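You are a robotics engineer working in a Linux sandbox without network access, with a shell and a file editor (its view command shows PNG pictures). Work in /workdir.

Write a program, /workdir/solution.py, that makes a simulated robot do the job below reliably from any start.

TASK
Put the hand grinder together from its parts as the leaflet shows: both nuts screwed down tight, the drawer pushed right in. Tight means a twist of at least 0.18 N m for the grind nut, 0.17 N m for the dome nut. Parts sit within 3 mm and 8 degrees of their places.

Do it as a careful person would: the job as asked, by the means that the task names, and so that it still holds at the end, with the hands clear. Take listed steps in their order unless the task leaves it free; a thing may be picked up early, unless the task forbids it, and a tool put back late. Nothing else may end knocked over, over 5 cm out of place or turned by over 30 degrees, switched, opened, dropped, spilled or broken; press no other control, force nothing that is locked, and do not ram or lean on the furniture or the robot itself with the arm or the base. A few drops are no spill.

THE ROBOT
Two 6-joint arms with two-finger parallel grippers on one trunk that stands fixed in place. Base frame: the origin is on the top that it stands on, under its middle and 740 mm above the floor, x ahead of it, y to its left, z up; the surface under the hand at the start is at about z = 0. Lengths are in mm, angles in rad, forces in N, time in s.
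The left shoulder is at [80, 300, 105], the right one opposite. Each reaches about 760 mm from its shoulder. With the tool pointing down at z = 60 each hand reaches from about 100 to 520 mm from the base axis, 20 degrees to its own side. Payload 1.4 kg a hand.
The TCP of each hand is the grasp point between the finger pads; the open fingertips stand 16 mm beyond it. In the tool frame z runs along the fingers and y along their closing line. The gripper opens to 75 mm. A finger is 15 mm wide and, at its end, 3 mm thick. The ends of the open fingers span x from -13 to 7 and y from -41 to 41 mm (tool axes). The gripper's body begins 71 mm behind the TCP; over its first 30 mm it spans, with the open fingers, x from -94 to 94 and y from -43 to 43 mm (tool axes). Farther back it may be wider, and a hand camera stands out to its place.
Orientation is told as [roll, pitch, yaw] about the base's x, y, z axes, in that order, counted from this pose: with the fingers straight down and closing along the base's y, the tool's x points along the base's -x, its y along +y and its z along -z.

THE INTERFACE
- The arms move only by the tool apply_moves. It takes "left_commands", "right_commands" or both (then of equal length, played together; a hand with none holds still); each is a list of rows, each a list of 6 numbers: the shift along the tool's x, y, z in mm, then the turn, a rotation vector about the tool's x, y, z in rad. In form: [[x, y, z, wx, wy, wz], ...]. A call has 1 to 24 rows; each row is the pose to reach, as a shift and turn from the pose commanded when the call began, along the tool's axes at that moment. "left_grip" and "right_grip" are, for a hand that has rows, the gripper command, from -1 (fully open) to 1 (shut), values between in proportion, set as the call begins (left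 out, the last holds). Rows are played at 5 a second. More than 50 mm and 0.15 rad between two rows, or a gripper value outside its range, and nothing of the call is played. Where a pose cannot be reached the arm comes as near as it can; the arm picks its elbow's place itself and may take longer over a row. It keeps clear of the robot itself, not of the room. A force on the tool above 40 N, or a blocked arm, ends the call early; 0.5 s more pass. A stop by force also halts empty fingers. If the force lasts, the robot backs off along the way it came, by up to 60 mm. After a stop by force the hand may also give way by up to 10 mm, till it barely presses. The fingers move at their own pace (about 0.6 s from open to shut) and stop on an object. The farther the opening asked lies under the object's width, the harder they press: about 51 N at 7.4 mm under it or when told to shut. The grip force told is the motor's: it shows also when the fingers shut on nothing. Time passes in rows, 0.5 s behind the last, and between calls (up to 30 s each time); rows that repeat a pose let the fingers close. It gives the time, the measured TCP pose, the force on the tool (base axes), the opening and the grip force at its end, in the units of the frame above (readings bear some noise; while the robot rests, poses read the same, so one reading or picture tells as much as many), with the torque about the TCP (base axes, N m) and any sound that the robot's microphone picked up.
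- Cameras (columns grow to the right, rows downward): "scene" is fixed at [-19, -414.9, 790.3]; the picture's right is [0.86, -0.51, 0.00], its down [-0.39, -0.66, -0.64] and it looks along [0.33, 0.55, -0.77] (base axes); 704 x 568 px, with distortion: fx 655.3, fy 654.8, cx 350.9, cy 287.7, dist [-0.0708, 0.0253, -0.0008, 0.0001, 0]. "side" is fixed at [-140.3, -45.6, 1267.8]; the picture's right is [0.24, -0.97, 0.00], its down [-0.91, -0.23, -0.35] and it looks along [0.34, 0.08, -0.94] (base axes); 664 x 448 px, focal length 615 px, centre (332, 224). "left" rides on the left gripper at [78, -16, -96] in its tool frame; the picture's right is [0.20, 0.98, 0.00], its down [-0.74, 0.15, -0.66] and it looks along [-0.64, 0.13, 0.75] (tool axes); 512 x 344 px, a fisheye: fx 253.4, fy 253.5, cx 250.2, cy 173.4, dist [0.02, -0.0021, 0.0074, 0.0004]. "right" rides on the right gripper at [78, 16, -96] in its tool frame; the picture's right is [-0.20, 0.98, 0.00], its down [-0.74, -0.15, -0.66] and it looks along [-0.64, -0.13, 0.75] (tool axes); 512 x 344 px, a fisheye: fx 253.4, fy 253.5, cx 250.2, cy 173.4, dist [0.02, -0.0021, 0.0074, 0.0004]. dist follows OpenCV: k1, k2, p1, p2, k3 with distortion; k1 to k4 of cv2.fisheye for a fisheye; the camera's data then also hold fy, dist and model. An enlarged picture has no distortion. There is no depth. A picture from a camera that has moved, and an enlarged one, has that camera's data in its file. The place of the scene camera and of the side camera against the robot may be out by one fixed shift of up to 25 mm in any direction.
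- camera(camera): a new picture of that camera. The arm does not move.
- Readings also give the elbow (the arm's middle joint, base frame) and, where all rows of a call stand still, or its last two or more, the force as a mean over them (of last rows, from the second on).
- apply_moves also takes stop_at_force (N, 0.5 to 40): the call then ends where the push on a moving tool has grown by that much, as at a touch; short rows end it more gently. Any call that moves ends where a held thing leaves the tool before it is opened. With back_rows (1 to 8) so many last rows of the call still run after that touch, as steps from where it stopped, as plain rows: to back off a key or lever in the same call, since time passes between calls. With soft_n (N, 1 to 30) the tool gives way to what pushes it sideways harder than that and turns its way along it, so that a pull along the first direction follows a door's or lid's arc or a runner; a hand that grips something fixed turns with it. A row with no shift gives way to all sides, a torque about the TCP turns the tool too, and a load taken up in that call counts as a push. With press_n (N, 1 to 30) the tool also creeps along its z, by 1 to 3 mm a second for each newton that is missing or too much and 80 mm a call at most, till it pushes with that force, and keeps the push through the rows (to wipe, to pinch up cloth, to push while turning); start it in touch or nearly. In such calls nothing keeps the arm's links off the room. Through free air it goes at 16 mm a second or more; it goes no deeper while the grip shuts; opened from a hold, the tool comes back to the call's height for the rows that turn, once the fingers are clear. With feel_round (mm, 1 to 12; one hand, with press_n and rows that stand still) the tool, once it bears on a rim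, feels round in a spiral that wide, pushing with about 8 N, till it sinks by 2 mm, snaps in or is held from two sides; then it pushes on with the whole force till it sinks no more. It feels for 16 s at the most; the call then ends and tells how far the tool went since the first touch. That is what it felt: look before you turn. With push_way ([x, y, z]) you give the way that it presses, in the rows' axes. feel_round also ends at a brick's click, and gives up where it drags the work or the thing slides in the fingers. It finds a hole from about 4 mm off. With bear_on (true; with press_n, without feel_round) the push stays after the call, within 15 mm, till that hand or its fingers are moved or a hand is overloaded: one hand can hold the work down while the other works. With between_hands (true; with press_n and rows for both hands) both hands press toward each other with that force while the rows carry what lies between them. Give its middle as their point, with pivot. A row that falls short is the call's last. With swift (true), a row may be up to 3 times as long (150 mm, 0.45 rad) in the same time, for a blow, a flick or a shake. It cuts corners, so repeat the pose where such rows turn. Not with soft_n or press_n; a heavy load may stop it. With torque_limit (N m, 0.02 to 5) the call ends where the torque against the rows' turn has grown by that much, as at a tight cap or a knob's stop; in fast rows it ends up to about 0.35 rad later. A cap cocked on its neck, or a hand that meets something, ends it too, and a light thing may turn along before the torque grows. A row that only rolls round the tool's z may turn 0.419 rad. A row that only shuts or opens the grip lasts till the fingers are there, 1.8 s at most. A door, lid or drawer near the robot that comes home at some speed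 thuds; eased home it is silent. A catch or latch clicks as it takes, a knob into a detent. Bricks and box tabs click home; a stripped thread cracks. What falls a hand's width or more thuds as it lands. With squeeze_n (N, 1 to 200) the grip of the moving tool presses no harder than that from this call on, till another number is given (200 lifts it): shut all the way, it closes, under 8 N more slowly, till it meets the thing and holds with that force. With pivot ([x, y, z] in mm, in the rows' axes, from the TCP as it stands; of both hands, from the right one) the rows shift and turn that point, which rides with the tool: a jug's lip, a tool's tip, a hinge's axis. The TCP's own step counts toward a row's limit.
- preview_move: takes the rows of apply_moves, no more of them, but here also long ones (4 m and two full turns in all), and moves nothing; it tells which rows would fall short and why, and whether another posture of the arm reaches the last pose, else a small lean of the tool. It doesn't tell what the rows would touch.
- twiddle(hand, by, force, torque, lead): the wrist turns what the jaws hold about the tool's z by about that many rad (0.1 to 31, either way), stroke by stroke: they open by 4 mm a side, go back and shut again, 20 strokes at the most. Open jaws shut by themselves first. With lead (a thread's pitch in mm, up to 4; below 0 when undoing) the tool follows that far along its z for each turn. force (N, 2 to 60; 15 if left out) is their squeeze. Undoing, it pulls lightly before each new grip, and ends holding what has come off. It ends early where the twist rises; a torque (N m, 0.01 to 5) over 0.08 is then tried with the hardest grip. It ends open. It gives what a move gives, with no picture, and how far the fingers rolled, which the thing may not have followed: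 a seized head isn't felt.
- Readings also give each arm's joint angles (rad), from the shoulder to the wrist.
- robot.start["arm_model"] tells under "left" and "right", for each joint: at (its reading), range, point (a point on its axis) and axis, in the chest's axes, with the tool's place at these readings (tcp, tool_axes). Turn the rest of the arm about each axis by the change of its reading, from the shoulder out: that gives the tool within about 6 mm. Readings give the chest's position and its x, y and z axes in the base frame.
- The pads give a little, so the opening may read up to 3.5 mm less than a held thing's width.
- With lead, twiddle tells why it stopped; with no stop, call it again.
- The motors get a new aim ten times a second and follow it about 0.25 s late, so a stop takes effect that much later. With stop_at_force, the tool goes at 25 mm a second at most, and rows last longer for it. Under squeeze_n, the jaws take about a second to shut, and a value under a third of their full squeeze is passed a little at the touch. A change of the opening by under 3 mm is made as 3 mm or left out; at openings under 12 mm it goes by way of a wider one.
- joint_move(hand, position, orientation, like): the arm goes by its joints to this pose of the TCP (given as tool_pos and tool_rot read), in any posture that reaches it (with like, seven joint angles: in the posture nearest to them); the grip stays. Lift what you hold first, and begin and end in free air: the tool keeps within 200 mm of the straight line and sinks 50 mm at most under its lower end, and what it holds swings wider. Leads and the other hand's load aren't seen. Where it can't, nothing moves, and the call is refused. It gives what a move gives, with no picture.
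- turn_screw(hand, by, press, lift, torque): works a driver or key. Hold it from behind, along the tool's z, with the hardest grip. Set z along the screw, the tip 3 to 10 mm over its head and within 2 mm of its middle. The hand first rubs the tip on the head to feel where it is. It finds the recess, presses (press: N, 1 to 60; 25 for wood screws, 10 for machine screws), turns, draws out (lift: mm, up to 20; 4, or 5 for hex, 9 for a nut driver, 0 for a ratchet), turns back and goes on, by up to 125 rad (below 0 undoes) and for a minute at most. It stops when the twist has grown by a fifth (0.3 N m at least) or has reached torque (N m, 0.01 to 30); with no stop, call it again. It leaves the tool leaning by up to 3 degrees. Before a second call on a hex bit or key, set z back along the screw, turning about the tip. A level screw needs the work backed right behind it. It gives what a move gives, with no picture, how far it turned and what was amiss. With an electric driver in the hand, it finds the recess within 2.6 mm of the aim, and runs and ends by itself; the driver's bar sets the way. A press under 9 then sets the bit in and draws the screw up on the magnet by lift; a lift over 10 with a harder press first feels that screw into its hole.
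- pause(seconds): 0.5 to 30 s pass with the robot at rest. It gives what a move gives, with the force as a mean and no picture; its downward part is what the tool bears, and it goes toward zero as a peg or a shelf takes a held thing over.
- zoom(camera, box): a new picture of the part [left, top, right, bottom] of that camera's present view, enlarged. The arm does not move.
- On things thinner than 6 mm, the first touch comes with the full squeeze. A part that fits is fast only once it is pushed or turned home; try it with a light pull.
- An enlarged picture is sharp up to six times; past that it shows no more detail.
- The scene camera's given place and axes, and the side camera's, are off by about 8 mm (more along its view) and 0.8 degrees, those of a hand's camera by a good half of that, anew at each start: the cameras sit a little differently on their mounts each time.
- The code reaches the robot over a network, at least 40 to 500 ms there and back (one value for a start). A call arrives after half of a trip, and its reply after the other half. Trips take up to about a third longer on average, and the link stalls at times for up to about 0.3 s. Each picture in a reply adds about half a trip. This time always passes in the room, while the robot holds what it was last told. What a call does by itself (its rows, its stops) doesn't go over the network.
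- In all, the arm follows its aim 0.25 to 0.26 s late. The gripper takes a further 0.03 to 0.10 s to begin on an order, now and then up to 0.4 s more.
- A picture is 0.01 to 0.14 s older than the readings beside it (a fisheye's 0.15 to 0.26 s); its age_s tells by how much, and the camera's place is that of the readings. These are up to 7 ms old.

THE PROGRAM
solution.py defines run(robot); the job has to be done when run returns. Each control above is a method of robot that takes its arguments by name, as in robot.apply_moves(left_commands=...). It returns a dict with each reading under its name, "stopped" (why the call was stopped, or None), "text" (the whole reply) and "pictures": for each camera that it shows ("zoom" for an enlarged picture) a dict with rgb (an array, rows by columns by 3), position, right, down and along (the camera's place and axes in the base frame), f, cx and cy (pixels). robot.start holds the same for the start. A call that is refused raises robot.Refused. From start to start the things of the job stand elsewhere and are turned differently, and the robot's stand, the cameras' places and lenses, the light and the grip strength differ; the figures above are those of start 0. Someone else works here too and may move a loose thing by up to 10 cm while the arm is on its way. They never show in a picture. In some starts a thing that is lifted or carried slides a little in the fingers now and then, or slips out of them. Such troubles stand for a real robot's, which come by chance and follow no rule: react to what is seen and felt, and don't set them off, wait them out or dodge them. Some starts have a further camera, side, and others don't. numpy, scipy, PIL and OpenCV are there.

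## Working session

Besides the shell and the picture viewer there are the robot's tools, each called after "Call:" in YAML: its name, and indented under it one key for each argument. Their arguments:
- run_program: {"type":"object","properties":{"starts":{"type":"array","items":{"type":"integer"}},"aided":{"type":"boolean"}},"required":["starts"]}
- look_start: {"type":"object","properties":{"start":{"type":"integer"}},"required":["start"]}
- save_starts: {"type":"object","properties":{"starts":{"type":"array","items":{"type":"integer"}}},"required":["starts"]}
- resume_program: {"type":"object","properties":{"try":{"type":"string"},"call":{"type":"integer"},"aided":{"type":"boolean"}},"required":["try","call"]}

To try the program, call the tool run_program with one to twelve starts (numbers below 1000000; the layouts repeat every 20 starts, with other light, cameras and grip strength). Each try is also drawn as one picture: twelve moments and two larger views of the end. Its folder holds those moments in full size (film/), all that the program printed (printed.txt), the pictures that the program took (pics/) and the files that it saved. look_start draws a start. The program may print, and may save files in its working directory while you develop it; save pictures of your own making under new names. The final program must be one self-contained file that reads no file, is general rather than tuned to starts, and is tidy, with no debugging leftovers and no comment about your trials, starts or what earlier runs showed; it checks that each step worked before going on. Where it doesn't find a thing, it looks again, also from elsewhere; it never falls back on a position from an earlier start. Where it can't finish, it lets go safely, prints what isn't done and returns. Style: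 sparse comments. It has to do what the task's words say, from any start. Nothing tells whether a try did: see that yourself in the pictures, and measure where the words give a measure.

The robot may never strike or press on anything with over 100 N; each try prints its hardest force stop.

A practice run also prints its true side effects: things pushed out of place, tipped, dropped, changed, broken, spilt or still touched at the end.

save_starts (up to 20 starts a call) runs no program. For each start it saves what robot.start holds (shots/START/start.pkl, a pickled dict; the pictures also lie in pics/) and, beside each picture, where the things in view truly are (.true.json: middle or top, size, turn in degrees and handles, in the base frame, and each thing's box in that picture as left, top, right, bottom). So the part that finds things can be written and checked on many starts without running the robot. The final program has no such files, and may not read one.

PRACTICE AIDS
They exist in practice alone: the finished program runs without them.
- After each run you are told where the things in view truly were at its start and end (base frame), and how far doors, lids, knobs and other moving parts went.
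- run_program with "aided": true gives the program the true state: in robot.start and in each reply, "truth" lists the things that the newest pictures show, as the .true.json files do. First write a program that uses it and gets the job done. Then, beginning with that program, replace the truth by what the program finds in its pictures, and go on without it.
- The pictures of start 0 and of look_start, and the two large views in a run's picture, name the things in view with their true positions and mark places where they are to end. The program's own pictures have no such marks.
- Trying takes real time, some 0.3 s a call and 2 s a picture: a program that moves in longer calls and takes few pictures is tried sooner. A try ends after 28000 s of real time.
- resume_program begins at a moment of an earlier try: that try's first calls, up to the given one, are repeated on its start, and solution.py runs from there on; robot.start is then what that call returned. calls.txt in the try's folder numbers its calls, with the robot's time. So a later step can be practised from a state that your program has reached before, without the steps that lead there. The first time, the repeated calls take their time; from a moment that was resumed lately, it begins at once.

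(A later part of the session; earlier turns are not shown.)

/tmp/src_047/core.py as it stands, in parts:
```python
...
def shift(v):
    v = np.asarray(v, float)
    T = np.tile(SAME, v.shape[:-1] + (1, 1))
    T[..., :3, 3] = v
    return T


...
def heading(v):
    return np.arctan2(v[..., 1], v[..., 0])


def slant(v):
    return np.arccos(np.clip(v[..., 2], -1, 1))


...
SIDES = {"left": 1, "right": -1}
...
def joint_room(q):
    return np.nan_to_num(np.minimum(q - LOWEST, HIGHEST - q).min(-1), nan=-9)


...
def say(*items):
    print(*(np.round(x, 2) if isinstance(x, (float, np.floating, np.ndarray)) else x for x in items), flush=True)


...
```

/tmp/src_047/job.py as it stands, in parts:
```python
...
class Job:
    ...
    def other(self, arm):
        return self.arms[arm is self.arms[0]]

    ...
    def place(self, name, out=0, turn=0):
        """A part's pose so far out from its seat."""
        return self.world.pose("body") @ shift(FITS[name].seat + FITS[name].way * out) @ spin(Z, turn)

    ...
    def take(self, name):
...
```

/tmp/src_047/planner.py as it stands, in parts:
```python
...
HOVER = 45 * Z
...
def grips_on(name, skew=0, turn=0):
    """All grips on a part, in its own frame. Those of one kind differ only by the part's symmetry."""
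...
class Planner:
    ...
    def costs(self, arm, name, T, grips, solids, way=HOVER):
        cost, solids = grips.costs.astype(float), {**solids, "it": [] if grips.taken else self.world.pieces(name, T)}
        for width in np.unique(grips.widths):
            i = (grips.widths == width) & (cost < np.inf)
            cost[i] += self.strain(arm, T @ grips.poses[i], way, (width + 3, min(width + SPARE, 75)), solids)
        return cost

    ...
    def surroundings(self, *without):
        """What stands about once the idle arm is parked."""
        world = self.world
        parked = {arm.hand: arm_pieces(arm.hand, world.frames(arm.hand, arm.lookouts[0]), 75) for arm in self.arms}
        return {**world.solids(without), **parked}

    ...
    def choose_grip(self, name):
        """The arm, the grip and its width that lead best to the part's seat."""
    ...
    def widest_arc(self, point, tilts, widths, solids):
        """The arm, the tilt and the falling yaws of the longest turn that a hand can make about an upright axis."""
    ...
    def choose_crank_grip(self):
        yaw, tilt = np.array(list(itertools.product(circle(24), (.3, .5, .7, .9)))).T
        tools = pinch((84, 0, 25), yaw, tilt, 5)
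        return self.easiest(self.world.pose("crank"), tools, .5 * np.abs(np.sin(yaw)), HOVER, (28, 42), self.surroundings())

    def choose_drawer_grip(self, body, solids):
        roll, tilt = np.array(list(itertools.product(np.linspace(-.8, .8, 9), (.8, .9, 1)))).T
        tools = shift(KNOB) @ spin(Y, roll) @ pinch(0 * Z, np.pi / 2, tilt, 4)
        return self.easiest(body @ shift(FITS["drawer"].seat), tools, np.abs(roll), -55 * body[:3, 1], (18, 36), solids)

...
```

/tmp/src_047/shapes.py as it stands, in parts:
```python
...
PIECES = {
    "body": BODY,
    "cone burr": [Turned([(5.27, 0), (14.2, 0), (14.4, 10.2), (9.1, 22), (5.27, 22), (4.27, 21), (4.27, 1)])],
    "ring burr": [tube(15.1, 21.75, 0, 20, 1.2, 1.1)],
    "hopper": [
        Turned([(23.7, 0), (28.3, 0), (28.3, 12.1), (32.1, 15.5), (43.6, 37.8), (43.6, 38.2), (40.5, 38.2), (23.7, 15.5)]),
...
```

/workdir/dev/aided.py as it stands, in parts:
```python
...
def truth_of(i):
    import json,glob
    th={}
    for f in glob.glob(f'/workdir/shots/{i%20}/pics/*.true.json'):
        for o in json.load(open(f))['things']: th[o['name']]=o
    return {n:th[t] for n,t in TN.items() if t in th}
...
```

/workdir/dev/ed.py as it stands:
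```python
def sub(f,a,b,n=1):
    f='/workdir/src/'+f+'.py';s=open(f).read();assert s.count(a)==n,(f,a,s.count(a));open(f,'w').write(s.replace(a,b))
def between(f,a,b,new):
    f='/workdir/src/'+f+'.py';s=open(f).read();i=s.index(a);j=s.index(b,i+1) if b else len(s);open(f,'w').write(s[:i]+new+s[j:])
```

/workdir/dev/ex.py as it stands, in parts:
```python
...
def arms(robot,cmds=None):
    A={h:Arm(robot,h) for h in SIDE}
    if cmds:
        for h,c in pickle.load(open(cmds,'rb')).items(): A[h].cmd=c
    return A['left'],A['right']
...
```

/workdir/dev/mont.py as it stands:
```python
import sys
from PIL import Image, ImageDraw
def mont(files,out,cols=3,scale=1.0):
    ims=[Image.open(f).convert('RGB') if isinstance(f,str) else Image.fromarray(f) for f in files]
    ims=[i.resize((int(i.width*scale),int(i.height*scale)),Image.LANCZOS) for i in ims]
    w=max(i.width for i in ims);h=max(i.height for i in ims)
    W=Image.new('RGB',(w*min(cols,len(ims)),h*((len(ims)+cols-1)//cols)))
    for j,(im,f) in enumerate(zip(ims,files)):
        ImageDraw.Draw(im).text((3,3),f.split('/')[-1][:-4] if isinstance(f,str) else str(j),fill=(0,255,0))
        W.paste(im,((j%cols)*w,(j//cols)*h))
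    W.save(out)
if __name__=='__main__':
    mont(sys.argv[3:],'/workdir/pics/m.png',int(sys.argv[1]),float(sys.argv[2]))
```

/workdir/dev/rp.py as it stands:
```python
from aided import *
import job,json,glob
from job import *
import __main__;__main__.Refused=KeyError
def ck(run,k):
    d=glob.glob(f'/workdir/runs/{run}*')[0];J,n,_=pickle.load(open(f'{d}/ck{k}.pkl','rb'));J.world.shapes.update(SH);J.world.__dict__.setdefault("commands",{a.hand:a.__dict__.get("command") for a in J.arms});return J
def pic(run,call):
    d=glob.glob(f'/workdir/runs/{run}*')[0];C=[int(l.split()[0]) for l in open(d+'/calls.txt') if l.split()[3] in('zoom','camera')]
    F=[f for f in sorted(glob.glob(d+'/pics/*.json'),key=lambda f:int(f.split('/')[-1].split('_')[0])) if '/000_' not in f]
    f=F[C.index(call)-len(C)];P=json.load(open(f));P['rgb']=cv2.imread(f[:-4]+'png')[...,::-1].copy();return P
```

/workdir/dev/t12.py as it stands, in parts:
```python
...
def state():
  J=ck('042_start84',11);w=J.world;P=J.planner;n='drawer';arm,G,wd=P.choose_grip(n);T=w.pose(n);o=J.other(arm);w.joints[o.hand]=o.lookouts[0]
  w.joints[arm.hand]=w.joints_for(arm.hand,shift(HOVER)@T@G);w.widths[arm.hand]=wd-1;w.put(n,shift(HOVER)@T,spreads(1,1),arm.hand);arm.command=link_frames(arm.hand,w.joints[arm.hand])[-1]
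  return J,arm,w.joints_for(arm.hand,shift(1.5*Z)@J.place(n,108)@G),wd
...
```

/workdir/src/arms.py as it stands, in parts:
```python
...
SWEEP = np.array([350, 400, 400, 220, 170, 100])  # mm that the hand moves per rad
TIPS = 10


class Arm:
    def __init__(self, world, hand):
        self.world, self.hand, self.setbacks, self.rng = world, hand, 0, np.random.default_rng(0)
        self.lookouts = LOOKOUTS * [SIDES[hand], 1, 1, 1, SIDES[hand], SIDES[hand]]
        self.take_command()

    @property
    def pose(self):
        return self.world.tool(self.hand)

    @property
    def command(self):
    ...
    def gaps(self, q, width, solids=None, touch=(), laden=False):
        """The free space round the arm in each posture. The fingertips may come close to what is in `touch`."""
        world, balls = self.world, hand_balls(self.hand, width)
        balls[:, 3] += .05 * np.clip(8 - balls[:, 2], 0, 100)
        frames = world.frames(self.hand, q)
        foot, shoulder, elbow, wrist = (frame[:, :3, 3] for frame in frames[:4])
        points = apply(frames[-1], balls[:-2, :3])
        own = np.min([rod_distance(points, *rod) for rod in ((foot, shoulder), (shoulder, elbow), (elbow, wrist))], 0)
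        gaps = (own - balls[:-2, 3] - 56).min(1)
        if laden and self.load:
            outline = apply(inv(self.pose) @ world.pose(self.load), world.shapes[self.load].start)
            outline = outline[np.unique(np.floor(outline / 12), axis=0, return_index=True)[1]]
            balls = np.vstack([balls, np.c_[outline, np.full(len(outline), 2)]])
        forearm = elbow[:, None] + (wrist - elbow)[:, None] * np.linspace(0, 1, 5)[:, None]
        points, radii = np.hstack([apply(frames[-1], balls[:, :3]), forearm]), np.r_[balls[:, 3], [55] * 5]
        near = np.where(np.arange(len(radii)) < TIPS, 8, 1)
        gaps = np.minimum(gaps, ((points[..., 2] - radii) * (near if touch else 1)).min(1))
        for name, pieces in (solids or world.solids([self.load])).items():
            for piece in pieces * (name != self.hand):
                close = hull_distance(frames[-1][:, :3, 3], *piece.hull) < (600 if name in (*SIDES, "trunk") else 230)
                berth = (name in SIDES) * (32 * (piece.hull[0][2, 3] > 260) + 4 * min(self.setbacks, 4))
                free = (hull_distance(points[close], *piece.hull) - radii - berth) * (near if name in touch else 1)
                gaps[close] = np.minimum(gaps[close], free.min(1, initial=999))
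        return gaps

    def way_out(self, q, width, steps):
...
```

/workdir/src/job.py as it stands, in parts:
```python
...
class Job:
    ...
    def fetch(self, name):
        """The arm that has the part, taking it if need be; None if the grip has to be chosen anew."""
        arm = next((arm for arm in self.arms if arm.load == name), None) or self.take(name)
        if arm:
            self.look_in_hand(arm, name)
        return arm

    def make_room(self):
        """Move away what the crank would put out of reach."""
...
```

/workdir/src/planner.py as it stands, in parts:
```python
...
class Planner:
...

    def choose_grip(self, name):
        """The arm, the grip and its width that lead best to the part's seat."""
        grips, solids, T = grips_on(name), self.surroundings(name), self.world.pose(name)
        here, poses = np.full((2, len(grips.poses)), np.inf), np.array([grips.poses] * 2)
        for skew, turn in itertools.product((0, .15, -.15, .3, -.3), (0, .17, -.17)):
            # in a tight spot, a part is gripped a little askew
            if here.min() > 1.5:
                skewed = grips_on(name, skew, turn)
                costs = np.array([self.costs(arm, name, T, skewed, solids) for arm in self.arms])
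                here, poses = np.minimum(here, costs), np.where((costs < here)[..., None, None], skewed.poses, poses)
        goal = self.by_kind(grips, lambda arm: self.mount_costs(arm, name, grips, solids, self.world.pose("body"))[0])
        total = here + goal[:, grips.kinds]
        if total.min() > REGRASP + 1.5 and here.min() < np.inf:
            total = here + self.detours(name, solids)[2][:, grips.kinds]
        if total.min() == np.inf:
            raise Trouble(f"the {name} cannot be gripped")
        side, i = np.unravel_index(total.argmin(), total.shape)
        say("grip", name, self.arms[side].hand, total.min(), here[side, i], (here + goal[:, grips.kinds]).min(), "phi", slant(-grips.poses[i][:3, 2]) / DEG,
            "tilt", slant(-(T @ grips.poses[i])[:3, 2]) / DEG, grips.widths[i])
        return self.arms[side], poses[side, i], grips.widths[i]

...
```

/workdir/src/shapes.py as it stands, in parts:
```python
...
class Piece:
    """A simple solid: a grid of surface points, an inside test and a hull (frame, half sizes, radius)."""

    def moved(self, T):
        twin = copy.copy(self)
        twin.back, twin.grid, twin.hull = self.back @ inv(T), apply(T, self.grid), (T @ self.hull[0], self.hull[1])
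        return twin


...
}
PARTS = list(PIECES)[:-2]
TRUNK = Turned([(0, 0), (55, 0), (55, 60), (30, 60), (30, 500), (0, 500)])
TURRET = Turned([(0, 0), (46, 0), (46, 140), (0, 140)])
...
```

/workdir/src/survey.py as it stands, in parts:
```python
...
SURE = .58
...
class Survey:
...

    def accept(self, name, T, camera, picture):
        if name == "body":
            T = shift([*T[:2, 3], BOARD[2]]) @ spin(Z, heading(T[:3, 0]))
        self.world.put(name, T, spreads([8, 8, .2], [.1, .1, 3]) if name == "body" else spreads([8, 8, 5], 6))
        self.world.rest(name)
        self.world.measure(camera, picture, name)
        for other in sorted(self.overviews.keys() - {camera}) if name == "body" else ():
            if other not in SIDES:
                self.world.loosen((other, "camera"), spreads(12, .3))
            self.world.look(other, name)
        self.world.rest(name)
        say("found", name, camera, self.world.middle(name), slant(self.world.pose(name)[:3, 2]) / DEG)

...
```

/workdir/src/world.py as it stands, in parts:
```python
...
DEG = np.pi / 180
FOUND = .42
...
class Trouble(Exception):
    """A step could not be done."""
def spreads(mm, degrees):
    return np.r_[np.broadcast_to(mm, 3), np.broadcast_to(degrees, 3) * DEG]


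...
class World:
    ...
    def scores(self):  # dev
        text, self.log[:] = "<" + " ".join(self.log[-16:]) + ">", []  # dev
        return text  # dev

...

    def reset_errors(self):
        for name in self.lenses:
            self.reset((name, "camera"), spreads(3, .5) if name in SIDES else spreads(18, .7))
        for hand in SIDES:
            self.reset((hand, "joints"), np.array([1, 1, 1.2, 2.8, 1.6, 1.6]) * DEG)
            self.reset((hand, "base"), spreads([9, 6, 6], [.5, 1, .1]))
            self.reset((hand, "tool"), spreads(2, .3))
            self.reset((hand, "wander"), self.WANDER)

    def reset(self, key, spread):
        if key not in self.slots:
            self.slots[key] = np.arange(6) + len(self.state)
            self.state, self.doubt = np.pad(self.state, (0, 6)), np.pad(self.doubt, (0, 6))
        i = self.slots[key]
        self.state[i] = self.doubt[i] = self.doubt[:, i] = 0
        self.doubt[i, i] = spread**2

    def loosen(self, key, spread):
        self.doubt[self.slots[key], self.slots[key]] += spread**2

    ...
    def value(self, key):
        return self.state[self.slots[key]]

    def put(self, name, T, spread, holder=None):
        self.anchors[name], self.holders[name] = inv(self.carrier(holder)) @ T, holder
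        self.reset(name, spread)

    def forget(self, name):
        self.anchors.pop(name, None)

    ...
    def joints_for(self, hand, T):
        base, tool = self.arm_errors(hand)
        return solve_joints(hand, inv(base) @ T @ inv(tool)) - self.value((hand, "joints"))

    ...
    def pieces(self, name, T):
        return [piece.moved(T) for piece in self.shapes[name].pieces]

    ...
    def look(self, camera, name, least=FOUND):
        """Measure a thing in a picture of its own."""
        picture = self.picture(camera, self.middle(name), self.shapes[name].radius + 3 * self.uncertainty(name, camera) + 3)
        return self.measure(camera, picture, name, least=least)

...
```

```bash
cd /workdir; cat > /tmp/e.py <<'E'
from ed import *
between('world','    def reset_errors','    def reset(self','''    def reset_errors(self, *cameras):
        for name in cameras or self.lenses:
            self.reset((name, "camera"), spreads(3, .5) if name in SIDES else spreads(18, .7))
            if name in SIDES:
                self.reset((name, "joints"), np.array([1, 1, 1.2, 2.8, 1.6, 1.6]) * DEG)
                self.reset((name, "base"), spreads([9, 6, 6], [.5, 1, .1]))
                self.reset((name, "tool"), spreads(2, .3))
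                self.reset((name, "wander"), self.WANDER)

''')
sub('survey','''            if other not in SIDES:
                self.world.loosen((other, "camera"), spreads(12, .3))
            self.world.look(other, name)
''','''            self.tie_to_body(other)
''')
sub('survey','''    def accept(self, name''','''    def tie_to_body(self, camera):
        """If a camera makes out the body only without what was learnt of its errors, that was wrong."""
        world = self.world
        if camera not in SIDES:
            world.loosen((camera, "camera"), spreads(12, .3))
        if world.look(camera, "body") < FOUND:
            learnt = world.state.copy(), world.doubt.copy()
            world.reset_errors(camera)
            if world.look(camera, "body", least=SURE) < SURE:
                world.state, world.doubt = learnt
            say("retied", camera, world.scores())

    def accept(self, name''')
E
PYTHONPATH=dev python3 /tmp/e.py; cat dev/t20.py; cd dev; python3 t20.py | tail -20
```

```text
from rp import *
J=ck('048_start111',9);w=J.world
w.put('dome nut',J.place('dome nut'),spreads(1,1),'body');w.put('crank',J.place('crank',0,-2*DEG),spreads(1,1),'body')
arm,grip,width=J.planner.choose_grip('drawer')
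for h in (0,14,45):
    T=shift(Z*h)@w.pose('drawer')@grip;b=hand_balls(arm.hand,75);P=apply(T,b[:,:3])
    d=np.array([hull_distance(P,*p.hull)-b[:,3] for p in w.pieces('crank',w.pose('crank'))])
    k,i=np.unravel_index(d.argmin(),d.shape);print(h,d.min(),k,b[i],'knob in tool',apply(inv(T)@w.pose('crank'),(84,0,26)))
grip drawer right 1.93 1.09 1.93 phi 50.0 tilt 49.96 58.2
0 13.20324814823298 2 [-77.  42. -88.  19.] knob in tool [-120.62   54.64  -69.44]
14 13.215619935977465 2 [-77.  42. -88.  19.] knob in tool [-109.9    54.63  -60.43]
45 7.068548897233253 2 [-49.84  50.38 -47.     9.7 ] knob in tool [-86.17  54.62 -40.48]
```

```bash
cd /workdir; cat > /tmp/e.py <<'E'
from ed import *
sub('shapes','''    """A simple solid: a grid of surface points, an inside test and a hull (frame, half sizes, radius)."""

''','''    """A simple solid: a grid of surface points, an inside test and a hull (frame, half sizes, radius)."""

    touchy = False

''')
sub('shapes','''PARTS = list(PIECES)[:-2]
''','''PIECES["crank"][-1].touchy = True  # on the shaft, a brush against its knob turns the crank
PARTS = list(PIECES)[:-2]
''')
sub('arms','''        near = np.where(np.arange(len(radii)) < TIPS, 8, 1)
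''','''        near = np.where(np.arange(len(radii)) < TIPS, 8, 1)
        shy = np.pad(shy, (0, len(radii) - len(shy)))
''')
sub('arms','''        balls[:, 3] += .05 * np.clip(8 - balls[:, 2], 0, 100)
''','''        balls[:, 3] += .05 * np.clip(8 - balls[:, 2], 0, 100)
        shy = SHY[0] * np.clip(-10 - balls[:, 2], 0, 55)
''')
sub('arms','''TIPS = 10
''','''TIPS = 10
SHY = [.3]
''')
sub('arms','''                berth = (name in SIDES) * (32 * (piece.hull[0][2, 3] > 260) + 4 * min(self.setbacks, 4))
''','''                height = piece.hull[0][2, 3]
                berth = (name in SIDES) * (32 * (height > 260) + 4 * min(self.setbacks, 4)) + shy * (piece.touchy and height > 140)
''')
E
PYTHONPATH=dev python3 /tmp/e.py; cd dev; cat > t27.py <<'E'
from rp import *
import arms,os,io
seen={}
for d in sorted(glob.glob('/workdir/runs/0[34]*')):
    if os.path.exists(d+'/ck9.pkl') and int(os.path.basename(d)[:3])>=36: seen[int(d.split('start')[1].split('_')[0])%20]=os.path.basename(d)
for k in sorted(seen)[int(sys.argv[1])::2]:
    out=[]
    for s in (0,.3):
        arms.SHY[0]=s;J=ck(seen[k],9);w=J.world;P=J.planner;P.failures=[];r=[]
        for a in J.arms: a.__dict__.setdefault('setbacks',0);a.__dict__.setdefault('rng',np.random.default_rng(0))
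        for n in ('dome nut','drawer'):
            f=io.StringIO()
            try:
                with contextlib.redirect_stdout(f): P.choose_grip(n)
                r.append(f.getvalue().split(' phi')[0].split()[-3])
            except Trouble: r.append('X')
            if n=='dome nut':
                w.put(n,J.place(n),spreads(1,1),'body')
                r.append('arc%d'%len(P.widest_arc(J.place(n,8.5)[:3,3],(.55,.7),(24,38),P.surroundings(n))[2]));r.append('ck%.1f'%P.choose_crank_grip()[0])
        r.append('kn%.1f'%P.choose_drawer_grip(w.pose('body'),P.surroundings('drawer'))[0]);out.append(' '.join(r))
    print(k,*out,sep=' | ',flush=True)
E
(python3 t27.py 0 > /tmp/a0.txt 2>&1 &  python3 t27.py 1 > /tmp/a1.txt 2>&1; wait); sort -n /tmp/a0.txt /tmp/a1.txt
```

```text
0 | 0.95 arc21 ck0.4 1.73 kn0.2 | 0.95 arc21 ck0.4 6.14 kn0.2
1 | 0.95 arc23 ck0.6 5.96 kn0.7 | 0.95 arc23 ck0.6 5.96 kn0.7
2 | 0.66 arc24 ck0.6 4.05 kn0.4 | 0.66 arc24 ck0.6 4.05 kn0.4
3 | 1.31 arc25 ck0.5 1.54 kn1.0 | 1.31 arc23 ck0.5 1.54 kn1.0
4 | 1.06 arc24 ck0.6 3.06 kn1.3 | 1.06 arc24 ck0.6 5.35 kn1.3
5 | 0.94 arc22 ck0.6 2.67 kn0.2 | 0.94 arc22 ck0.6 5.57 kn0.2
6 | 0.97 arc23 ck0.7 4.51 kn0.3 | 0.97 arc23 ck0.7 4.51 kn0.3
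7 | 0.95 arc22 ck0.5 0.94 kn0.3 | 0.95 arc22 ck0.5 0.94 kn0.3
8 | 0.7 arc22 ck0.6 1.44 kn0.2 | 0.7 arc22 ck0.6 1.44 kn0.2
9 | 0.73 arc25 ck0.4 0.9 kn0.2 | 0.73 arc25 ck0.4 0.9 kn0.2
10 | 0.96 arc24 ck0.4 5.03 kn0.2 | 0.96 arc22 ck0.4 5.91 kn0.2
11 | 5.06 arc23 ck0.6 1.9 kn0.4 | 5.06 arc23 ck0.6 X kn0.4
12 | 1.05 arc23 ck0.5 1.11 kn0.5 | 1.06 arc21 ck0.5 1.11 kn0.5
13 | 0.95 arc25 ck0.5 4.0 kn0.3 | 0.95 arc25 ck0.5 4.0 kn0.3
14 | 0.99 arc23 ck0.6 1.16 kn0.4 | 0.99 arc23 ck0.6 1.16 kn0.4
15 | 0.95 arc25 ck0.5 3.91 kn0.4 | 0.95 arc25 ck0.5 3.91 kn0.4
16 | 0.23 arc25 ck0.6 1.24 kn0.2 | 0.23 arc25 ck0.6 1.53 kn0.2
17 | 1.06 arc24 ck0.5 4.96 kn0.4 | 1.06 arc23 ck0.5 5.39 kn0.4
18 | 1.07 arc25 ck0.6 4.52 kn0.4 | 1.07 arc25 ck0.6 4.52 kn0.4
19 | 1.05 arc26 ck0.6 2.0 kn0.4 | 1.05 arc24 ck0.6 2.0 kn0.4
```

```bash
cd /workdir; dev/lg 048_start103 | grep -E "found|grip|Trying|turn" | head -24; ls -d runs/*start{3,23,43,63,83,103} 2>/dev/null; for r in runs/*start{23,43,63}; do echo $r; grep -E "found cone|grip cone" $r/log.txt | head -4 | cut -c1-150; done
```

```text
found body left [386.64 57.43 93.04] 0.01
found hopper right [383.52 239.52 36.] 0.03
found drawer right [412. -109.16 30.12] 0.06
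found crank left [305.43 -111.21 27.89] 0.04
found lock ring right [248.73 109.6 15.] 0.0
found ring burr left [189.58 7.48 20.] 0.04
found grind nut right [125.74 3.75 5.] 0.05
found cone burr right [149.44 275.74 14.32] 25.16
found dome nut side [149.14 -175.75 11.96] 90.33
#### step 0 turn_body () call 45 cpu 71
turn costs [2.79]
Done: the body turned to where it can be worked on
Trying again: the cone burr cannot be gripped
Trying again: the cone burr cannot be gripped
Trying again: the cone burr cannot be gripped
Trying again: the cone burr cannot be gripped
Trying again: the cone burr cannot be gripped
Trying again: the cone burr cannot be gripped
Trying again: the cone burr cannot be gripped
Trying again: the cone burr cannot be gripped
Trying again: the cone burr cannot be gripped
Trying again: the cone burr cannot be gripped
runs/031_start23
runs/037_start43
runs/039_start63
runs/047_start103
runs/048_start103
runs/054_start103
runs/031_start23
runs/037_start43
found cone burr side 0.67 [148.57 273.17  15.75] 24.81
runs/039_start63
found cone burr right 0.68 [138.71 275.29  15.62] 25.2
grip cone burr right 2.66 1.69 2.66 phi 60.0 tilt 52.98 29.0
grip cone burr left 5.91 3.07 5.91 phi 50.0 tilt 25.33 29.0grep: runs/031_start23/log.txt: No such file or directory
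```

```bash
cd /workdir; dev/lg 037_start43 1 2 | head -12; echo; dev/lg 039_start63 1 2 | head -30; cd dev; python3 -c "
from aided import *
t=truth_of(3)
for n in ('cone burr','dome nut','grind nut','board'): print(n,t[n]['centre'],t[n].get('size'),t[n]['yaw'])"; ls ../shots/103/pics; python3 -c "
import cv2
im=cv2.imread('/workdir/shots/103/pics/000_side.png');im2=cv2.imread('/workdir/shots/103/pics/000_scene.png')
import numpy as np
cv2.imwrite('/workdir/pics/m.png',np.hstack([cv2.resize(im,None,fx=1.268,fy=1.268)[:568],im2]))"
```

```text
#### step 1 fit ('cone burr',) call 29 cpu 84
Trying again: the cone burr cannot be gripped
Trying again: the cone burr cannot be gripped
Trying again: the cone burr cannot be gripped
Trying again: the cone burr cannot be gripped
Trying again: the cone burr cannot be gripped
Trying again: the cone burr cannot be gripped
Trying again: the cone burr cannot be gripped
Trying again: the cone burr cannot be gripped
Stopped, as it did not work in several tries. Not done: the cone burr fitted; the ring burr fitted; the hopper fitted; the grind nut fitted; the grind nut tightened; the 

#### step 1 fit ('cone burr',) call 35 cpu 63
grip cone burr right 2.66 1.69 2.66 phi 60.0 tilt 52.98 29.0
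stopped: , approached as far as the arm can: row 8 (row 8: the arm would meet the other arm; short by 13.0 mm and 0.052 rad)
right joints allow a turn about the tool's z of: [2.967, -1.222]
chest position: [-0
Trying again: the right arm fell short
grip cone burr left 5.91 3.07 5.91 phi 50.0 tilt 25.33 29.0
inspect cone burr 0.61 0.55 True 1.36
low look 0.5 2.68 [-1.39 -0.84 0.23 -0.01 0.01 -0.01]
at grip [-1.07 0.18 0.86 -0. 0.01 0.]
width 28.8
in hand left 0.49 1.75 [1.55 0.64 13.14] 24.04
body right 0.78 0.64
body right 0.76 0.13
sight right [0.83 1.04 0.7 5.19 0.68 2.59] [2.13 4.02 118.88] 4.82
sight left [0.58 4.9 0.58 2.66] [0.86 -0.81 114.92] 1.38
sight scene [0.83 3.71 0.69 5.41 0.72 1.38] [0.69 -0.9 114.51] 0.76
sight side [0.79 8.13 0.78 1.39 0.6 1.59] [0.78 -1.05 114.28] 0.68
sight right [0.81 0.84 0.67 3.76 0.71 0.43] [-0.07 0.13 106.06] 0.95
sight left [0.64 1.67 0.55 0.1] [-0.17 0.18 105.83] 0.66
peck [0. 0.] 92.5 [95.48 0.54 0.01 0.]
lowered [8.85 0.57 0.01 0.]
seat cone burr right [0.66 0.82] [-0.94 0.52 2.19 0.] 2.05
seat cone burr left [0.71 0.65] [-0.33 0.25 1.21 0.] 0.75
Done: the cone burr fitted
cone burr [147.0, 273.0, 16.0] [29.0, 28.0, 22.0] 70.0
dome nut [147.0, -175.0, 11.0] [24.0, 24.0, 20.0] -119.0
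grind nut [123.0, 4.0, 5.0] [30.0, 29.0, 10.0] -39.0
board [323.0, 50.0, 5.0] [500.0, 280.0, 10.0] -84.0
000_left.json
000_left.png
000_left.true.json
000_right.json
000_right.png
000_right.true.json
000_scene.json
000_scene.png
000_scene.true.json
000_side.json
000_side.png
000_side.true.json
```

View /workdir/pics/m.png

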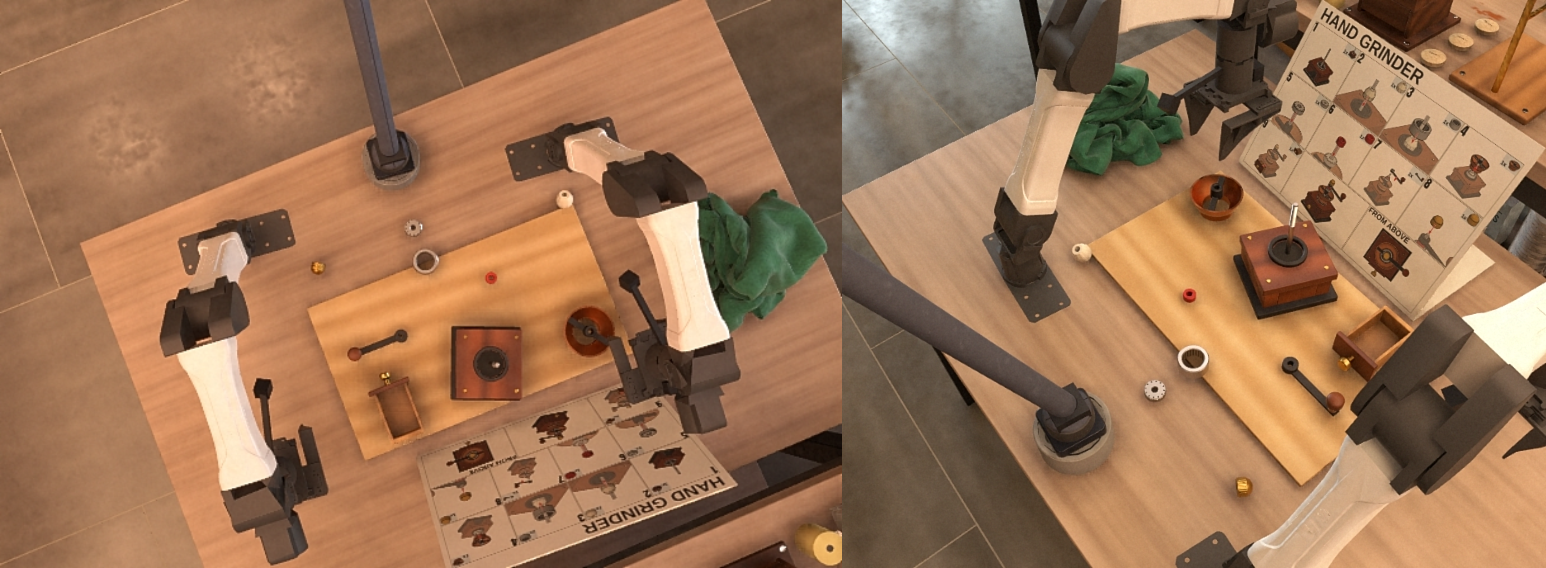

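```bash
cd /workdir/dev; cat > t28.py <<'E'
from rp import *
J=ck(sys.argv[1],1);w=J.world;P=J.planner;name='cone burr';T=w.pose(name);S=P.surroundings(name)
print(T[:3,3],T[:3,2],[(h,w.value((h,'joints'))/DEG,w.value((h,'base'))[:3]) for h in SIDES])
for arm in J.arms:
    arm.setbacks=0;rows=[]
    for skew,turn in itertools.product((0,.15,-.15,.3,-.3),(0,.17,-.17)):
        g=grips_on(name,skew,turn);tools=T@g.poses
        q=w.joints_for(arm.hand,shift(HOVER*np.array([[0],[.3],[1]]))[:,None]@tools);room=joint_room(q).min(0);i=np.flatnonzero((room>-.05)&(g.widths==29))
        if not len(i): continue
        Q=q[:,i].reshape(-1,6);G=lambda keys,t=('board',):arm.gaps(Q,45,{'x':[],**{k:S[k] for k in keys}},t).reshape(3,-1).min(0)
        o=J.other(arm).hand
        it=arm.gaps(q[0,i],32,{'it':w.pieces(name,T)},['it'])
        rows.append(np.c_[room[i],G([]),G(['board']),G([o,'trunk']),it,slant(-tools[i,:3,2])/DEG,heading(tools[i,:3,2])/DEG,0*i+skew,g.costs[i]])
    R=np.vstack(rows);m=np.min([R[:,0]*100-5,R[:,1]-2,R[:,2]-2,R[:,3]-2,R[:,4]],0);print(arm.hand,len(R),'room own board other it tilt head skew cost');print(R[np.argsort(-m)[:6]])
E
python3 t28.py 048_start103;  python3 t28.py 037_start43
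```

```text
[154.12 276.28   4.36] [-0.42 -0.05  0.91] [('left', array([ 0.49,  0.48,  0.48,  0.81,  2.29, -1.84]), array([ 2.89,  1.69, -1.45])), ('right', array([-0.25,  0.45,  0.57,  1.12,  0.52,  1.1 ]), array([ 0.39, -1.48, -1.25]))]
left 14552 room own board other it tilt head skew cost
[[  0.2    3.06   3.06   3.06  -2.99  18.42 167.44   0.3    3.6 ]
 [  0.19   4.02  -1.39   4.02  -2.99  19.35 156.73   0.3    3.6 ]
 [  0.17  -2.57  -2.57  -2.57  -2.99  25.3  124.97   0.3    3.6 ]
 [  0.21  -2.74  -2.74  -2.74  -2.74  15.6  119.42   0.3    3.6 ]
 [  0.11  -2.86  -2.86  -2.86  -2.17  37.16 158.62   0.15   3.3 ]
 [  0.11  -2.68  -3.48  -2.68  -2.14  36.37 164.99   0.15   3.3 ]]
right 4949 room own board other it tilt head skew cost
[[  0.8    3.38   3.38   1.76   9.18  43.71  98.8    0.     2.61]
 [  0.73  11.74   1.76   1.61   3.67  43.35 100.99   0.15   2.91]
 [  0.62  16.86   6.88   1.19   3.67  41.14 106.05   0.15   2.91]
 [  0.49  10.39   0.41   3.57  10.39  44.18 126.76   0.     2.7 ]
 [  0.56  14.43   4.45   0.81  -1.66  41.83 108.83   0.3    3.21]
 [  0.39  19.51   9.53   1.21  -1.66  39.67 114.27   0.3    3.21]]
[153.16 273.69   5.76] [-0.42 -0.05  0.91] [('left', array([ 0.29,  0.45,  0.45,  0.86,  2.23, -1.75]), array([ 3.37,  0.71, -1.15])), ('right', array([-0.25,  0.47,  0.55,  1.1 ,  0.63,  1.25]), array([-0.33, -2.07, -1.04]))]
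left 14523 room own board other it tilt head skew cost
[[   0.18    3.61    3.61    3.61   -2.99   19.96  154.37    0.3     3.6 ]
 [   0.18    3.19    1.44    3.19   -2.99   21.07  146.24    0.3     3.6 ]
 [   0.19    0.61    0.61    0.61   -2.99   18.35  175.77    0.3     3.6 ]
 [   0.19    1.99    1.99    1.99   -2.99   18.96  164.71    0.3     3.6 ]
 [   0.17   -0.43   -1.67   -0.43   -2.99   24.38  129.71    0.3     3.6 ]
 [   0.21   -1.88   -1.88   -1.88   -3.94   18.15 -174.49    0.3     1.9 ]]
right 4935 room own board other it tilt head skew cost
[[  0.46  15.76   5.8    3.61   6.08  43.51 131.04  -0.15   3.  ]
 [  0.66  11.24   3.09   3.12   3.66  41.79 104.93   0.15   0.81]
 [  0.66  16.7    6.72   2.63   3.67  41.79 104.93   0.15   2.91]
 [  0.64  10.09   2.09   6.16   6.08  45.39 125.08  -0.15   3.  ]
 [  0.76  11.61   1.63   2.     3.67  43.99  99.91   0.15   2.91]
 [  0.74  17.79   8.85   1.11   9.18  42.13 102.67   0.     2.61]]
```

```bash
cd /workdir/dev; cat > t28.py <<'E'
from rp import *
J=ck(sys.argv[1],1);w=J.world;P=J.planner;name='cone burr';T=w.pose(name);S=P.surroundings(name)
for arm in J.arms[1:]:
    arm.setbacks=0;rows=[]
    for skew,turn in itertools.product((0,.15,-.15,.3,-.3),(0,.17,-.17)):
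        g=grips_on(name,skew,turn);tools=T@g.poses
        q=w.joints_for(arm.hand,shift(HOVER*np.array([[0],[.3],[1]]))[:,None]@tools);room=joint_room(q).min(0);i=np.flatnonzero((room>.05)&(g.widths==29))
        Q=q[:,i].reshape(-1,6);G=lambda d,t=('board',):arm.gaps(Q,45,{'x':[],**d},t).reshape(3,-1).min(0)
        o=J.other(arm).hand
        it=arm.gaps(q[0,i],32,{'it':w.pieces(name,T)},['it'])
        rows.append(np.c_[G({'board':S['board']}),it,G({o:S[o][8:9]}),G({o:S[o][9:10]}),G({o:S[o][7:8]}),G({o:S[o][:7]+S[o][10:]}),G({'trunk':S['trunk']}),slant(-tools[i,:3,2])/DEG,heading(tools[i,:3,2])/DEG,0*i+skew,g.costs[i]])
    R=np.vstack(rows);m=R[:,:3].min(1);print(arm.hand,len(R),'board it turret plate upper rest trunk tilt head skew cost');print(R[np.argsort(-m+R[:,-1])[:10]])
E
python3 t28.py 048_start103
```

```text
right 4391 board it turret plate upper rest trunk tilt head skew cost
[[  9.21   6.08  11.74  11.74  -0.74 -18.77  11.74  41.07 138.84  -0.15   3.  ]
 [  3.75   3.66   3.75   3.75  -1.41   3.75   3.75  38.95 111.37   0.15   0.81]
 [  7.52   3.66   3.99   7.52  -4.02   7.52   7.52  37.13 116.14   0.15   0.81]
 [ 12.45   3.66   3.62  12.45  -7.05  -3.93  12.45  35.07 122.08   0.15   0.81]
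 [  5.52   6.08   5.52   5.52   2.44  -1.16   5.52  42.81 132.51  -0.15   3.  ]
 [  5.63   6.48   8.37  11.53  -6.97  -3.35  11.53  33.1  128.43  -0.15   3.3 ]
 [ 10.95   9.18   3.94  10.95  -2.13  10.95   7.22  39.6  108.18   0.     2.61]
 [  3.84  10.41  13.82  13.82   0.28  -7.28  13.82  42.58 131.9    0.     2.7 ]
 [  7.23   9.18   3.73   7.23  -0.05   7.23   6.    41.48 103.76   0.     2.61]
 [  2.01   6.14   6.11   6.11  -7.03  -1.38   6.11  33.1  128.43  -0.15   1.2 ]]
```

```bash
cd /workdir; cat > /tmp/e.py <<'E'
from ed import *
sub('arms','''SHY = [.3]
''','')
sub('arms','SHY[0] * np.clip','.3 * np.clip')
sub('arms','''class Arm:
''','''class Arm:
    daring = 0

''')
sub('arms','''free.min(1, initial=999))
        return gaps
''','''free.min(1, initial=999))
        return gaps + self.daring
''')
sub('planner','''    def choose_grip(self, name):
        """The arm, the grip and its width that lead best to the part's seat."""
''','''    def choose_grip(self, name, daring=0):
        """The arm, the grip and its width that lead best to the part's seat. If there is none, the margins are cut."""
        for arm in self.arms:
            arm.daring, arm.setbacks = daring, 0 if daring else arm.setbacks
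''')
sub('planner','''        if total.min() == np.inf:
            raise Trouble(f"the {name} cannot be gripped")
''','''        if total.min() == np.inf:
            if daring < 8:
                return self.choose_grip(name, daring + 4)
            self.world.forget(name)
            raise Trouble(f"the {name} cannot be gripped")
''')
sub('job','''        arm = next((arm for arm in self.arms if arm.load == name), None) or self.take(name)
        if arm:''','''        try:
            arm = next((arm for arm in self.arms if arm.load == name), None) or self.take(name)
        finally:
            for each in self.arms:
                each.daring = 0
        if arm:''')
E
PYTHONPATH=dev python3 /tmp/e.py; dev/stub 048_start103 1 6; grep -a "step 1 " runs/048_start103/log.txt
```

```text
#### step 1 fit ('cone burr',) call 45 cpu 71
```

```bash
cd /workdir; dev/lg 048_start111 8 | cut -c1-150 | grep -v "^sight\|^body\|^weigh" | head -90
```

```text
#### step 8 fit ('crank',) call 285 cpu 134
grip crank left 4.79 0.98 inf phi 20.0 tilt 20.0 22.8
inspect crank 0.6 0.62 True 0.38
low look <c61 c61> [0.24 2.13 -2.43 0. -0.01 -0.01]
at grip [-0.19 0.35 0.2 -0. 0. 0.]
width 21.3
in hand left <c57!25> [-41.01 -4.47 15.48] 2.11
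in hand left <c50> [-42.32 -4.51 16.] 1.29
inspect crank 0.3 0.14 False 3.99
found crank left [182.75 144.74 21.59] 79.62
grip crank left 0.97 0.44 0.97 phi 70.0 tilt 15.52 22.8
inspect crank 0.83 0.84 False 26.88
grip crank left 1.17 0.53 1.17 phi 80.0 tilt 14.21 22.8
inspect crank 0.83 0.82 True 0.49
low look <c13 f87 b83 f89 b84 b75 b86 c62 c83!26 c82 c77> [-0.31 -0.09 -0.88 0.01 -0. 0.]
at grip [-0.56 0.06 -1.44 -0. 0.01 0.01]
width 0.0
Trying again: the crank was not gripped
grip crank left 2.55 1.77 2.55 phi 90.0 tilt 6.28 22.8
inspect crank 0.58 0.82 False 2.46
grip crank left 2.31 1.53 2.31 phi 90.0 tilt 6.36 22.8
inspect crank 0.57 0.84 False 0.08
low look <c82 c83 c81> [0.02 0.55 0.4 -0.01 -0. 0.]
at grip [0.46 0.45 10.36 -0. 0. 0.]
width 17.1
Trying again: the crank was not gripped
grip crank left 3.06 2.53 3.06 phi 70.0 tilt 23.09 22.8
inspect crank 0.56 0.77 False 0.52
low look <c76 c72> [-1.48 0.53 -1.01 0.05 -0. -0.01]
at grip [1.67 -1.45 -0.4 -0.01 -0.01 -0.]
width 0.0
Trying again: the crank was not gripped
grip crank left 4.26 3.51 4.26 phi 50.0 tilt 44.96 22.8
inspect crank 0.7 0.74 True 8.96
grip crank left 3.44 2.8 3.44 phi 80.0 tilt 15.95 22.8
inspect crank 0.59 0.81 False 3.09
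low look <c74 c80 c76> [2.34 1.26 -3.03 0.05 0.03 0.01]
at grip [0.8 1.01 6. -0. -0.01 -0.]
width 0.0
Trying again: the crank was not gripped
grip crank left 4.53 3.74 4.53 phi 90.0 tilt 7.95 22.8
inspect crank 0.76 0.35 False 0.89
found crank left [199.14 165.62 31.5] 16.88
grip crank left 2.22 1.56 2.22 phi 40.0 tilt 37.14 22.8
inspect crank 0.81 0.79 True 0.29
low look <c35 c76 c79 c79> [0.64 -0.39 0.02 -0.01 0.01 -0.]
at grip [0.24 -0.42 0.07 -0. 0. -0.]
width 22.0
in hand left <c72> [-2.83 -41.83 6.62] 14.61
peck [0. 0.] 13 [10.25 0.99 0. 0.03]
lowered [0.97 0.57 0. 0.04]
seat crank ['ri', 'le', 'sc'] <b65 b70 b76!16 b00 c75 c80 c74 c80 c76 c75> [0.73 0.61 6.68 1.76] 0.42
Done: the crank fitted
#### step 9 fit ('dome nut',) call 414 cpu 201
grip dome nut right 5.06 0.9 inf phi 130.0 tilt 20.73 24.0
inspect dome nut 0.79 0.85 True 2.52
low look <d84 d80> [-2.7 0.52 0.12 -0.01 0.01 0.01]
at grip [-0.1 -0.99 -0.41 -0. -0. 0.]
width 23.1
in hand right <d78> [-0.44 0.15 10.94] 148.75
in hand right <d68> [-0.45 0.03 10.65] 89.96
inspect dome nut 0.72 0.73 True 1.21
grip dome nut right 0.91 0.47 0.91 phi 80.0 tilt 9.13 24.0
inspect dome nut 0.71 0.68 True 5.54
low look <d72 d67 d70> [-0.46 -1.01 -0.93 -0.03 0.06 -0.]
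at grip [0.47 -0.19 -0.03 -0. -0. 0.]
width 21.7
in hand right <d73> [-1.14 0.14 10.12] 90.07
peck [0. 0.] 7 [9.3 1.61 0. 0.]
stopped: stopped in row 3 (right hand): the force on the tool passed its limit at 40 N (the readings are from after the stop); the commanded pose is n
peck [0. 0.] 7 [11.26 0.62 0. 0.]
peck [2.1 0.] 7 [10.73 1.74 0.01 0.]
peck [-2.1 0.] 7 [8.3 2.93 0.01 0.]
lowered [8.07 3.13 0.02 0.]
seat dome nut ['le', 'sc', 'si'] <b70 b32 b74 b82 d63 d58 d70 d70!17 d63!15 d62> [-12.22 0.39 7.56 0.] 0.68
seat dome nut ['ri', 'le', 'sc', 'si'] <d57 d58 d66 d67 d55 d60 d66 d67 d54 d58 d67 d66 d67 d71 d48 d47> [-12.39 0.27 6.61 0.] 0.46
Trying again: the dome nut was not found
seat dome nut ['ri', 'le', 'sc', 'si'] <d61 d62 d68 d66 d58 d58 d66 d65 d60 d60 d63 d65 d68!15 d63 d46 d46> [-12.17 0.35 3.59 0.] 0.46
Trying again: the dome nut was not found
seat dome nut ['ri', 'le', 'sc', 'si'] <d62 d61 d68 d65 d61 d61 d66 d64 d59 d61 d65 d63 d68!18 d68 d53 d29> [-13.07 0.22 3.47 0.] 0.55
Trying again: the dome nut was not found
seat dome nut ['ri', 'le', 'sc', 'si'] <d64 d58 d70 d65 d56 d57 d67 d64 d60 d58 d66 d64 d70!16 d67 d61 d37> [-13.05 0.35 2.23 0.] 0.56
Trying again: the dome nut was not found
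seat dome nut ['ri', 'le', 'sc', 'si'] <d63 d61 d66 d64 d59 d57 d67 d65 d58 d59 d65 d63 d66!18 d68 d59 d33> [-13.15 0.43 1.77 0.] 0.54
Trying again: the dome nut was not found
seat dome nut ['ri', 'le', 'sc', 'si'] <d48 d54 d67 d64 d58 d59 d64 d63 d59 d59 d64 d64 d64!31 d42!22 d50 d42> [-12.06 0.37 2.87 0.] 0.45
Trying again: the dome nut was not found
seat dome nut ['ri', 'le', 'sc', 'si'] <d62 d61 d68 d64 d58 d59 d66 d64 d60 d61 d65 d64 d68!18 d65 d58 d26> [-13.26 0.36 2.52 0.] 0.55
Trying again: the dome nut was not found
seat dome nut ['ri', 'le', 'sc', 'si'] <d54 d59 d68 d64 d60 d60 d65 d64 d59 d60 d64 d64 d65!26 d64 d31 d48> [-13.12 0.4 2.12 0.] 0.54
```

Call:
resume_program:
  try: "048_start103"
  call: 45

```text
start 103: the program ran to its end; ended at 315 s after 65 calls; force stops 0; side effects: none; picture: runs/056_start103/film.png
truly, at the start (base frame, mm): hand grinder body middle [384.0, 58.0, 93.0], turned 163.0 degrees; cone burr middle [147.0, 273.0, 16.0], turned 70.0 degrees; ring burr middle [188.0, 8.0, 20.0], turned 110.0 degrees; copper hopper middle [380.0, 239.0, 36.0], turned -138.0 degrees; lock ring middle [246.0, 110.0, 15.0], turned -115.0 degrees; hand grinder crank middle [303.0, -110.0, 28.0], turned -84.0 degrees; hand grinder drawer middle [409.0, -108.0, 31.0], turned -84.0 degrees; grind nut middle [123.0, 4.0, 5.0], turned -39.0 degrees; dome nut middle [147.0, -175.0, 11.0], turned -119.0 degrees; green staff t-shirt middle [333.0, 533.0, 40.0], its own corners (two of the hem, then the upper outer ends) [[410.0, 434.0, 2.0], [213.0, 535.0, 2.0], [220.0, 519.0, 19.0], [385.0, 541.0, 1.0]], the middle of its top edge [254.0, 580.0, 11.0], 14% lying open; grinder leaflet middle [588.0, 114.0, 133.0], turned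 -87.0 degrees; grinder parts board middle [323.0, 50.0, 5.0], turned -84.0 degrees; label roll middle [767.0, 443.0, 189.0], turned 96.0 degrees; coffee filter bag middle [793.0, 211.0, 168.0], turned 108.0 degrees
truly, at the end (base frame, mm): hand grinder body middle [384.0, 58.0, 93.0], turned 163.0 degrees; cone burr middle [243.0, -124.0, 24.0], turned 91.0 degrees; ring burr middle [188.0, 8.0, 20.0], turned 110.0 degrees; copper hopper middle [380.0, 239.0, 36.0], turned -138.0 degrees; lock ring middle [246.0, 110.0, 15.0], turned -115.0 degrees; hand grinder crank middle [303.0, -110.0, 28.0], turned -84.0 degrees; hand grinder drawer middle [409.0, -108.0, 31.0], turned -84.0 degrees; grind nut middle [123.0, 4.0, 5.0], turned -39.0 degrees; dome nut middle [147.0, -175.0, 11.0], turned -119.0 degrees; grinder parts board middle [323.0, 50.0, 5.0], turned -84.0 degrees; grinder leaflet middle [588.0, 114.0, 133.0], turned -87.0 degrees
Trying again: the right arm fell short
Trying again: no clear way for the right arm
Stopped, as it did not work in several tries. Not done: the cone burr 
inspect cone burr 0.87 0.84 True 1.89
```

```bash
cd /workdir; for d in runs/03[6-9]_* runs/04[0-8]_*; do [ -f $d/log.txt ] && awk -v n=$(basename $d) '/#### step/{p=index($0,"fit (\x27dome nut")} p&&/^peck/{gsub(/  +/," ");split($0,a,"[");s=s" |"substr(a[3],1,11)} p&&/^stopped/{s=s" STOP"} p&&/^lowered/{gsub(/  +/," ");s=s" L"substr($0,9,11)} p&&/^seat dome/{m=$0;sub(/.*\[/,"",m);gsub(/  +/," ",m);t=" => "substr(m,1,16)} END{if(s)print substr(n,1,3) substr(n,10),s,t}' $d/log.txt; done | cut -c1-170
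```

```text
0365  |6.95 0.48 0 L[6.95 0.48   => 6.43 0.76 3.42 0
03741  |6.53 0.54 0 L[6.53 0.54   => 6.95 0.39 0.64 0
03751  |7.9 0.71 0. L[7.9 0.71 0  => 7.47 0.34 1.44 0
03948  |7.3 0.17 0. L[7.3 0.17 0  => 7.05 0.14 1.15 0
03953  |6.26 0.26 0 L[6.26 0.26   => 7.03 0.43 2.88 0
03959  |7.45 0.99 0 L[7.45 0.99   => 6.21 1.23 0.26 0
03963  |8.12 0.69 0 L[6.04 0.39   => 6.5 0.17 0.64 0.
03967  |7.7 0.56 0. L[7.7 0.56 0  => 6.97 1.76 7.27 0
04272  |7.1 1.4 0.  L[7.1 1.4 0.  => 6.93 0.61 1.43 0
04274  |7.69 0.61 0 L[7.69 0.61   => 7.27 0.11 1.25 0
04275  |7.5 0.16 0. L[7.5 0.16 0  => 6.89 0.44 1.87 0
04276  |7.32 0.92 0 L[7.32 0.92   => 6.77 0.35 0.59 0
04277  |6.95 0.52 0 L[6.95 0.52   => 7.63 0.36 1.58 0
04278  |6.98 0.49 0 L[6.98 0.49   => 7.15 0.08 1.6 0.
04282  |7.58 0.33 0 L[7.58 0.33   => 7.23 0.56 2.09 0
04284  |6.22 0.84 0 L[6.22 0.84   => 6.76 0.6 1.27 0.
04286  |6.67 0.3 0. L[6.67 0.3 0  => 6.46 0.19 3.74 0
04290  |6.97 0.86 0 L[6.97 0.86   => 7.24 0.38 2.39 0
044101  |7.79 0.33 0 L[7.79 0.33   => 7.16 0.3 0.54 0.
04480  |7.7 0.47 0. L[7.7 0.47 0  => 6.68 0.65 0.86 0
04484  |6.46 0.36 0 L[6.46 0.36   => 6.31 0.26 0.3 0.
04489  |7.42 0.32 0 L[7.42 0.32   => 6.93 0.78 1.33 0
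048105  |6.3 0.11 0. L[6.3 0.11 0  => 7.22 0.93 4.13 0
048111  |9.3 1.61 0. STOP |11.26 0.62  |10.73 1.74  |8.3 2.93 0. L[8.07 3.13   => -13.12 0.4 2.12 
```

```bash
cd /workdir; dev/lg 056_start103 | cut -c1-170 | grep -v "^sight\|^body\|^weigh\|joints allow\|^chest" | head -50
```

```text
#### step 1 fit ('cone burr',) call 45 cpu 0
grip cone burr right 2.37 1.85 2.37 phi 50.0 tilt 43.71 29.0
stopped: , approached as far as the arm can: row 8 (row 8: the arm would meet the other arm; short by 9.0 mm and 0.035 rad)
Trying again: the right arm fell short
grip cone burr right 3.75 3.23 3.75 phi 50.0 tilt 37.43 29.0
stopped: , approached as far as the arm can: row 1 (row 1: the arm would meet the other arm; short by 16.0 mm and 0.052 rad)
Trying again: the right arm fell short
grip cone burr right 4.98 3.92 4.98 phi 60.0 tilt 40.83 29.0
inspect cone burr 0.67 0.67 True 3.61
low look <c67 c77!19> [0.12 -1.65 2.76 -0.04 0.01 0.11]
at grip [0.71 1.16 -1.32 0.01 -0. 0.]
width 27.7
in hand right <c61> [2.61 0.22 10.09] 23.32
Trying again: no clear way for the right arm
in hand right <c60> [2.47 0.17 10.38] 23.34
Trying again: no clear way for the right arm
in hand right <c61> [2.35 0.14 10.53] 23.33
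Trying again: no clear way for the right arm
in hand right <c62> [2.27 0.17 10.62] 23.28
Trying again: no clear way for the right arm
in hand right <c58> [2.17 0.15 10.77] 23.31
stopped: , approached as far as the arm can: row 3 (row 3: the arm would meet the robot's body; short by 6.0 mm and 0.017 rad)
Trying again: the right arm fell short
in hand right <c55> [2.1 0.05 10.84] 17.39
Trying again: no clear way for the right arm
in hand right <c56> [2.04 0.01 10.93] 17.3
Trying again: no clear way for the right arm
in hand right <c56> [2. -0.01 11.] 17.28
Trying again: no clear way for the right arm
Stopped, as it did not work in several tries. Not done: the cone burr fitted; the ring burr fitted; the hopper fitted; the grind nut fitted; the grind nut tightened; the 
in hand right <c67> [2.97 0.2 9.95] 89.44
inspect cone burr 0.87 0.84 True 1.89
```

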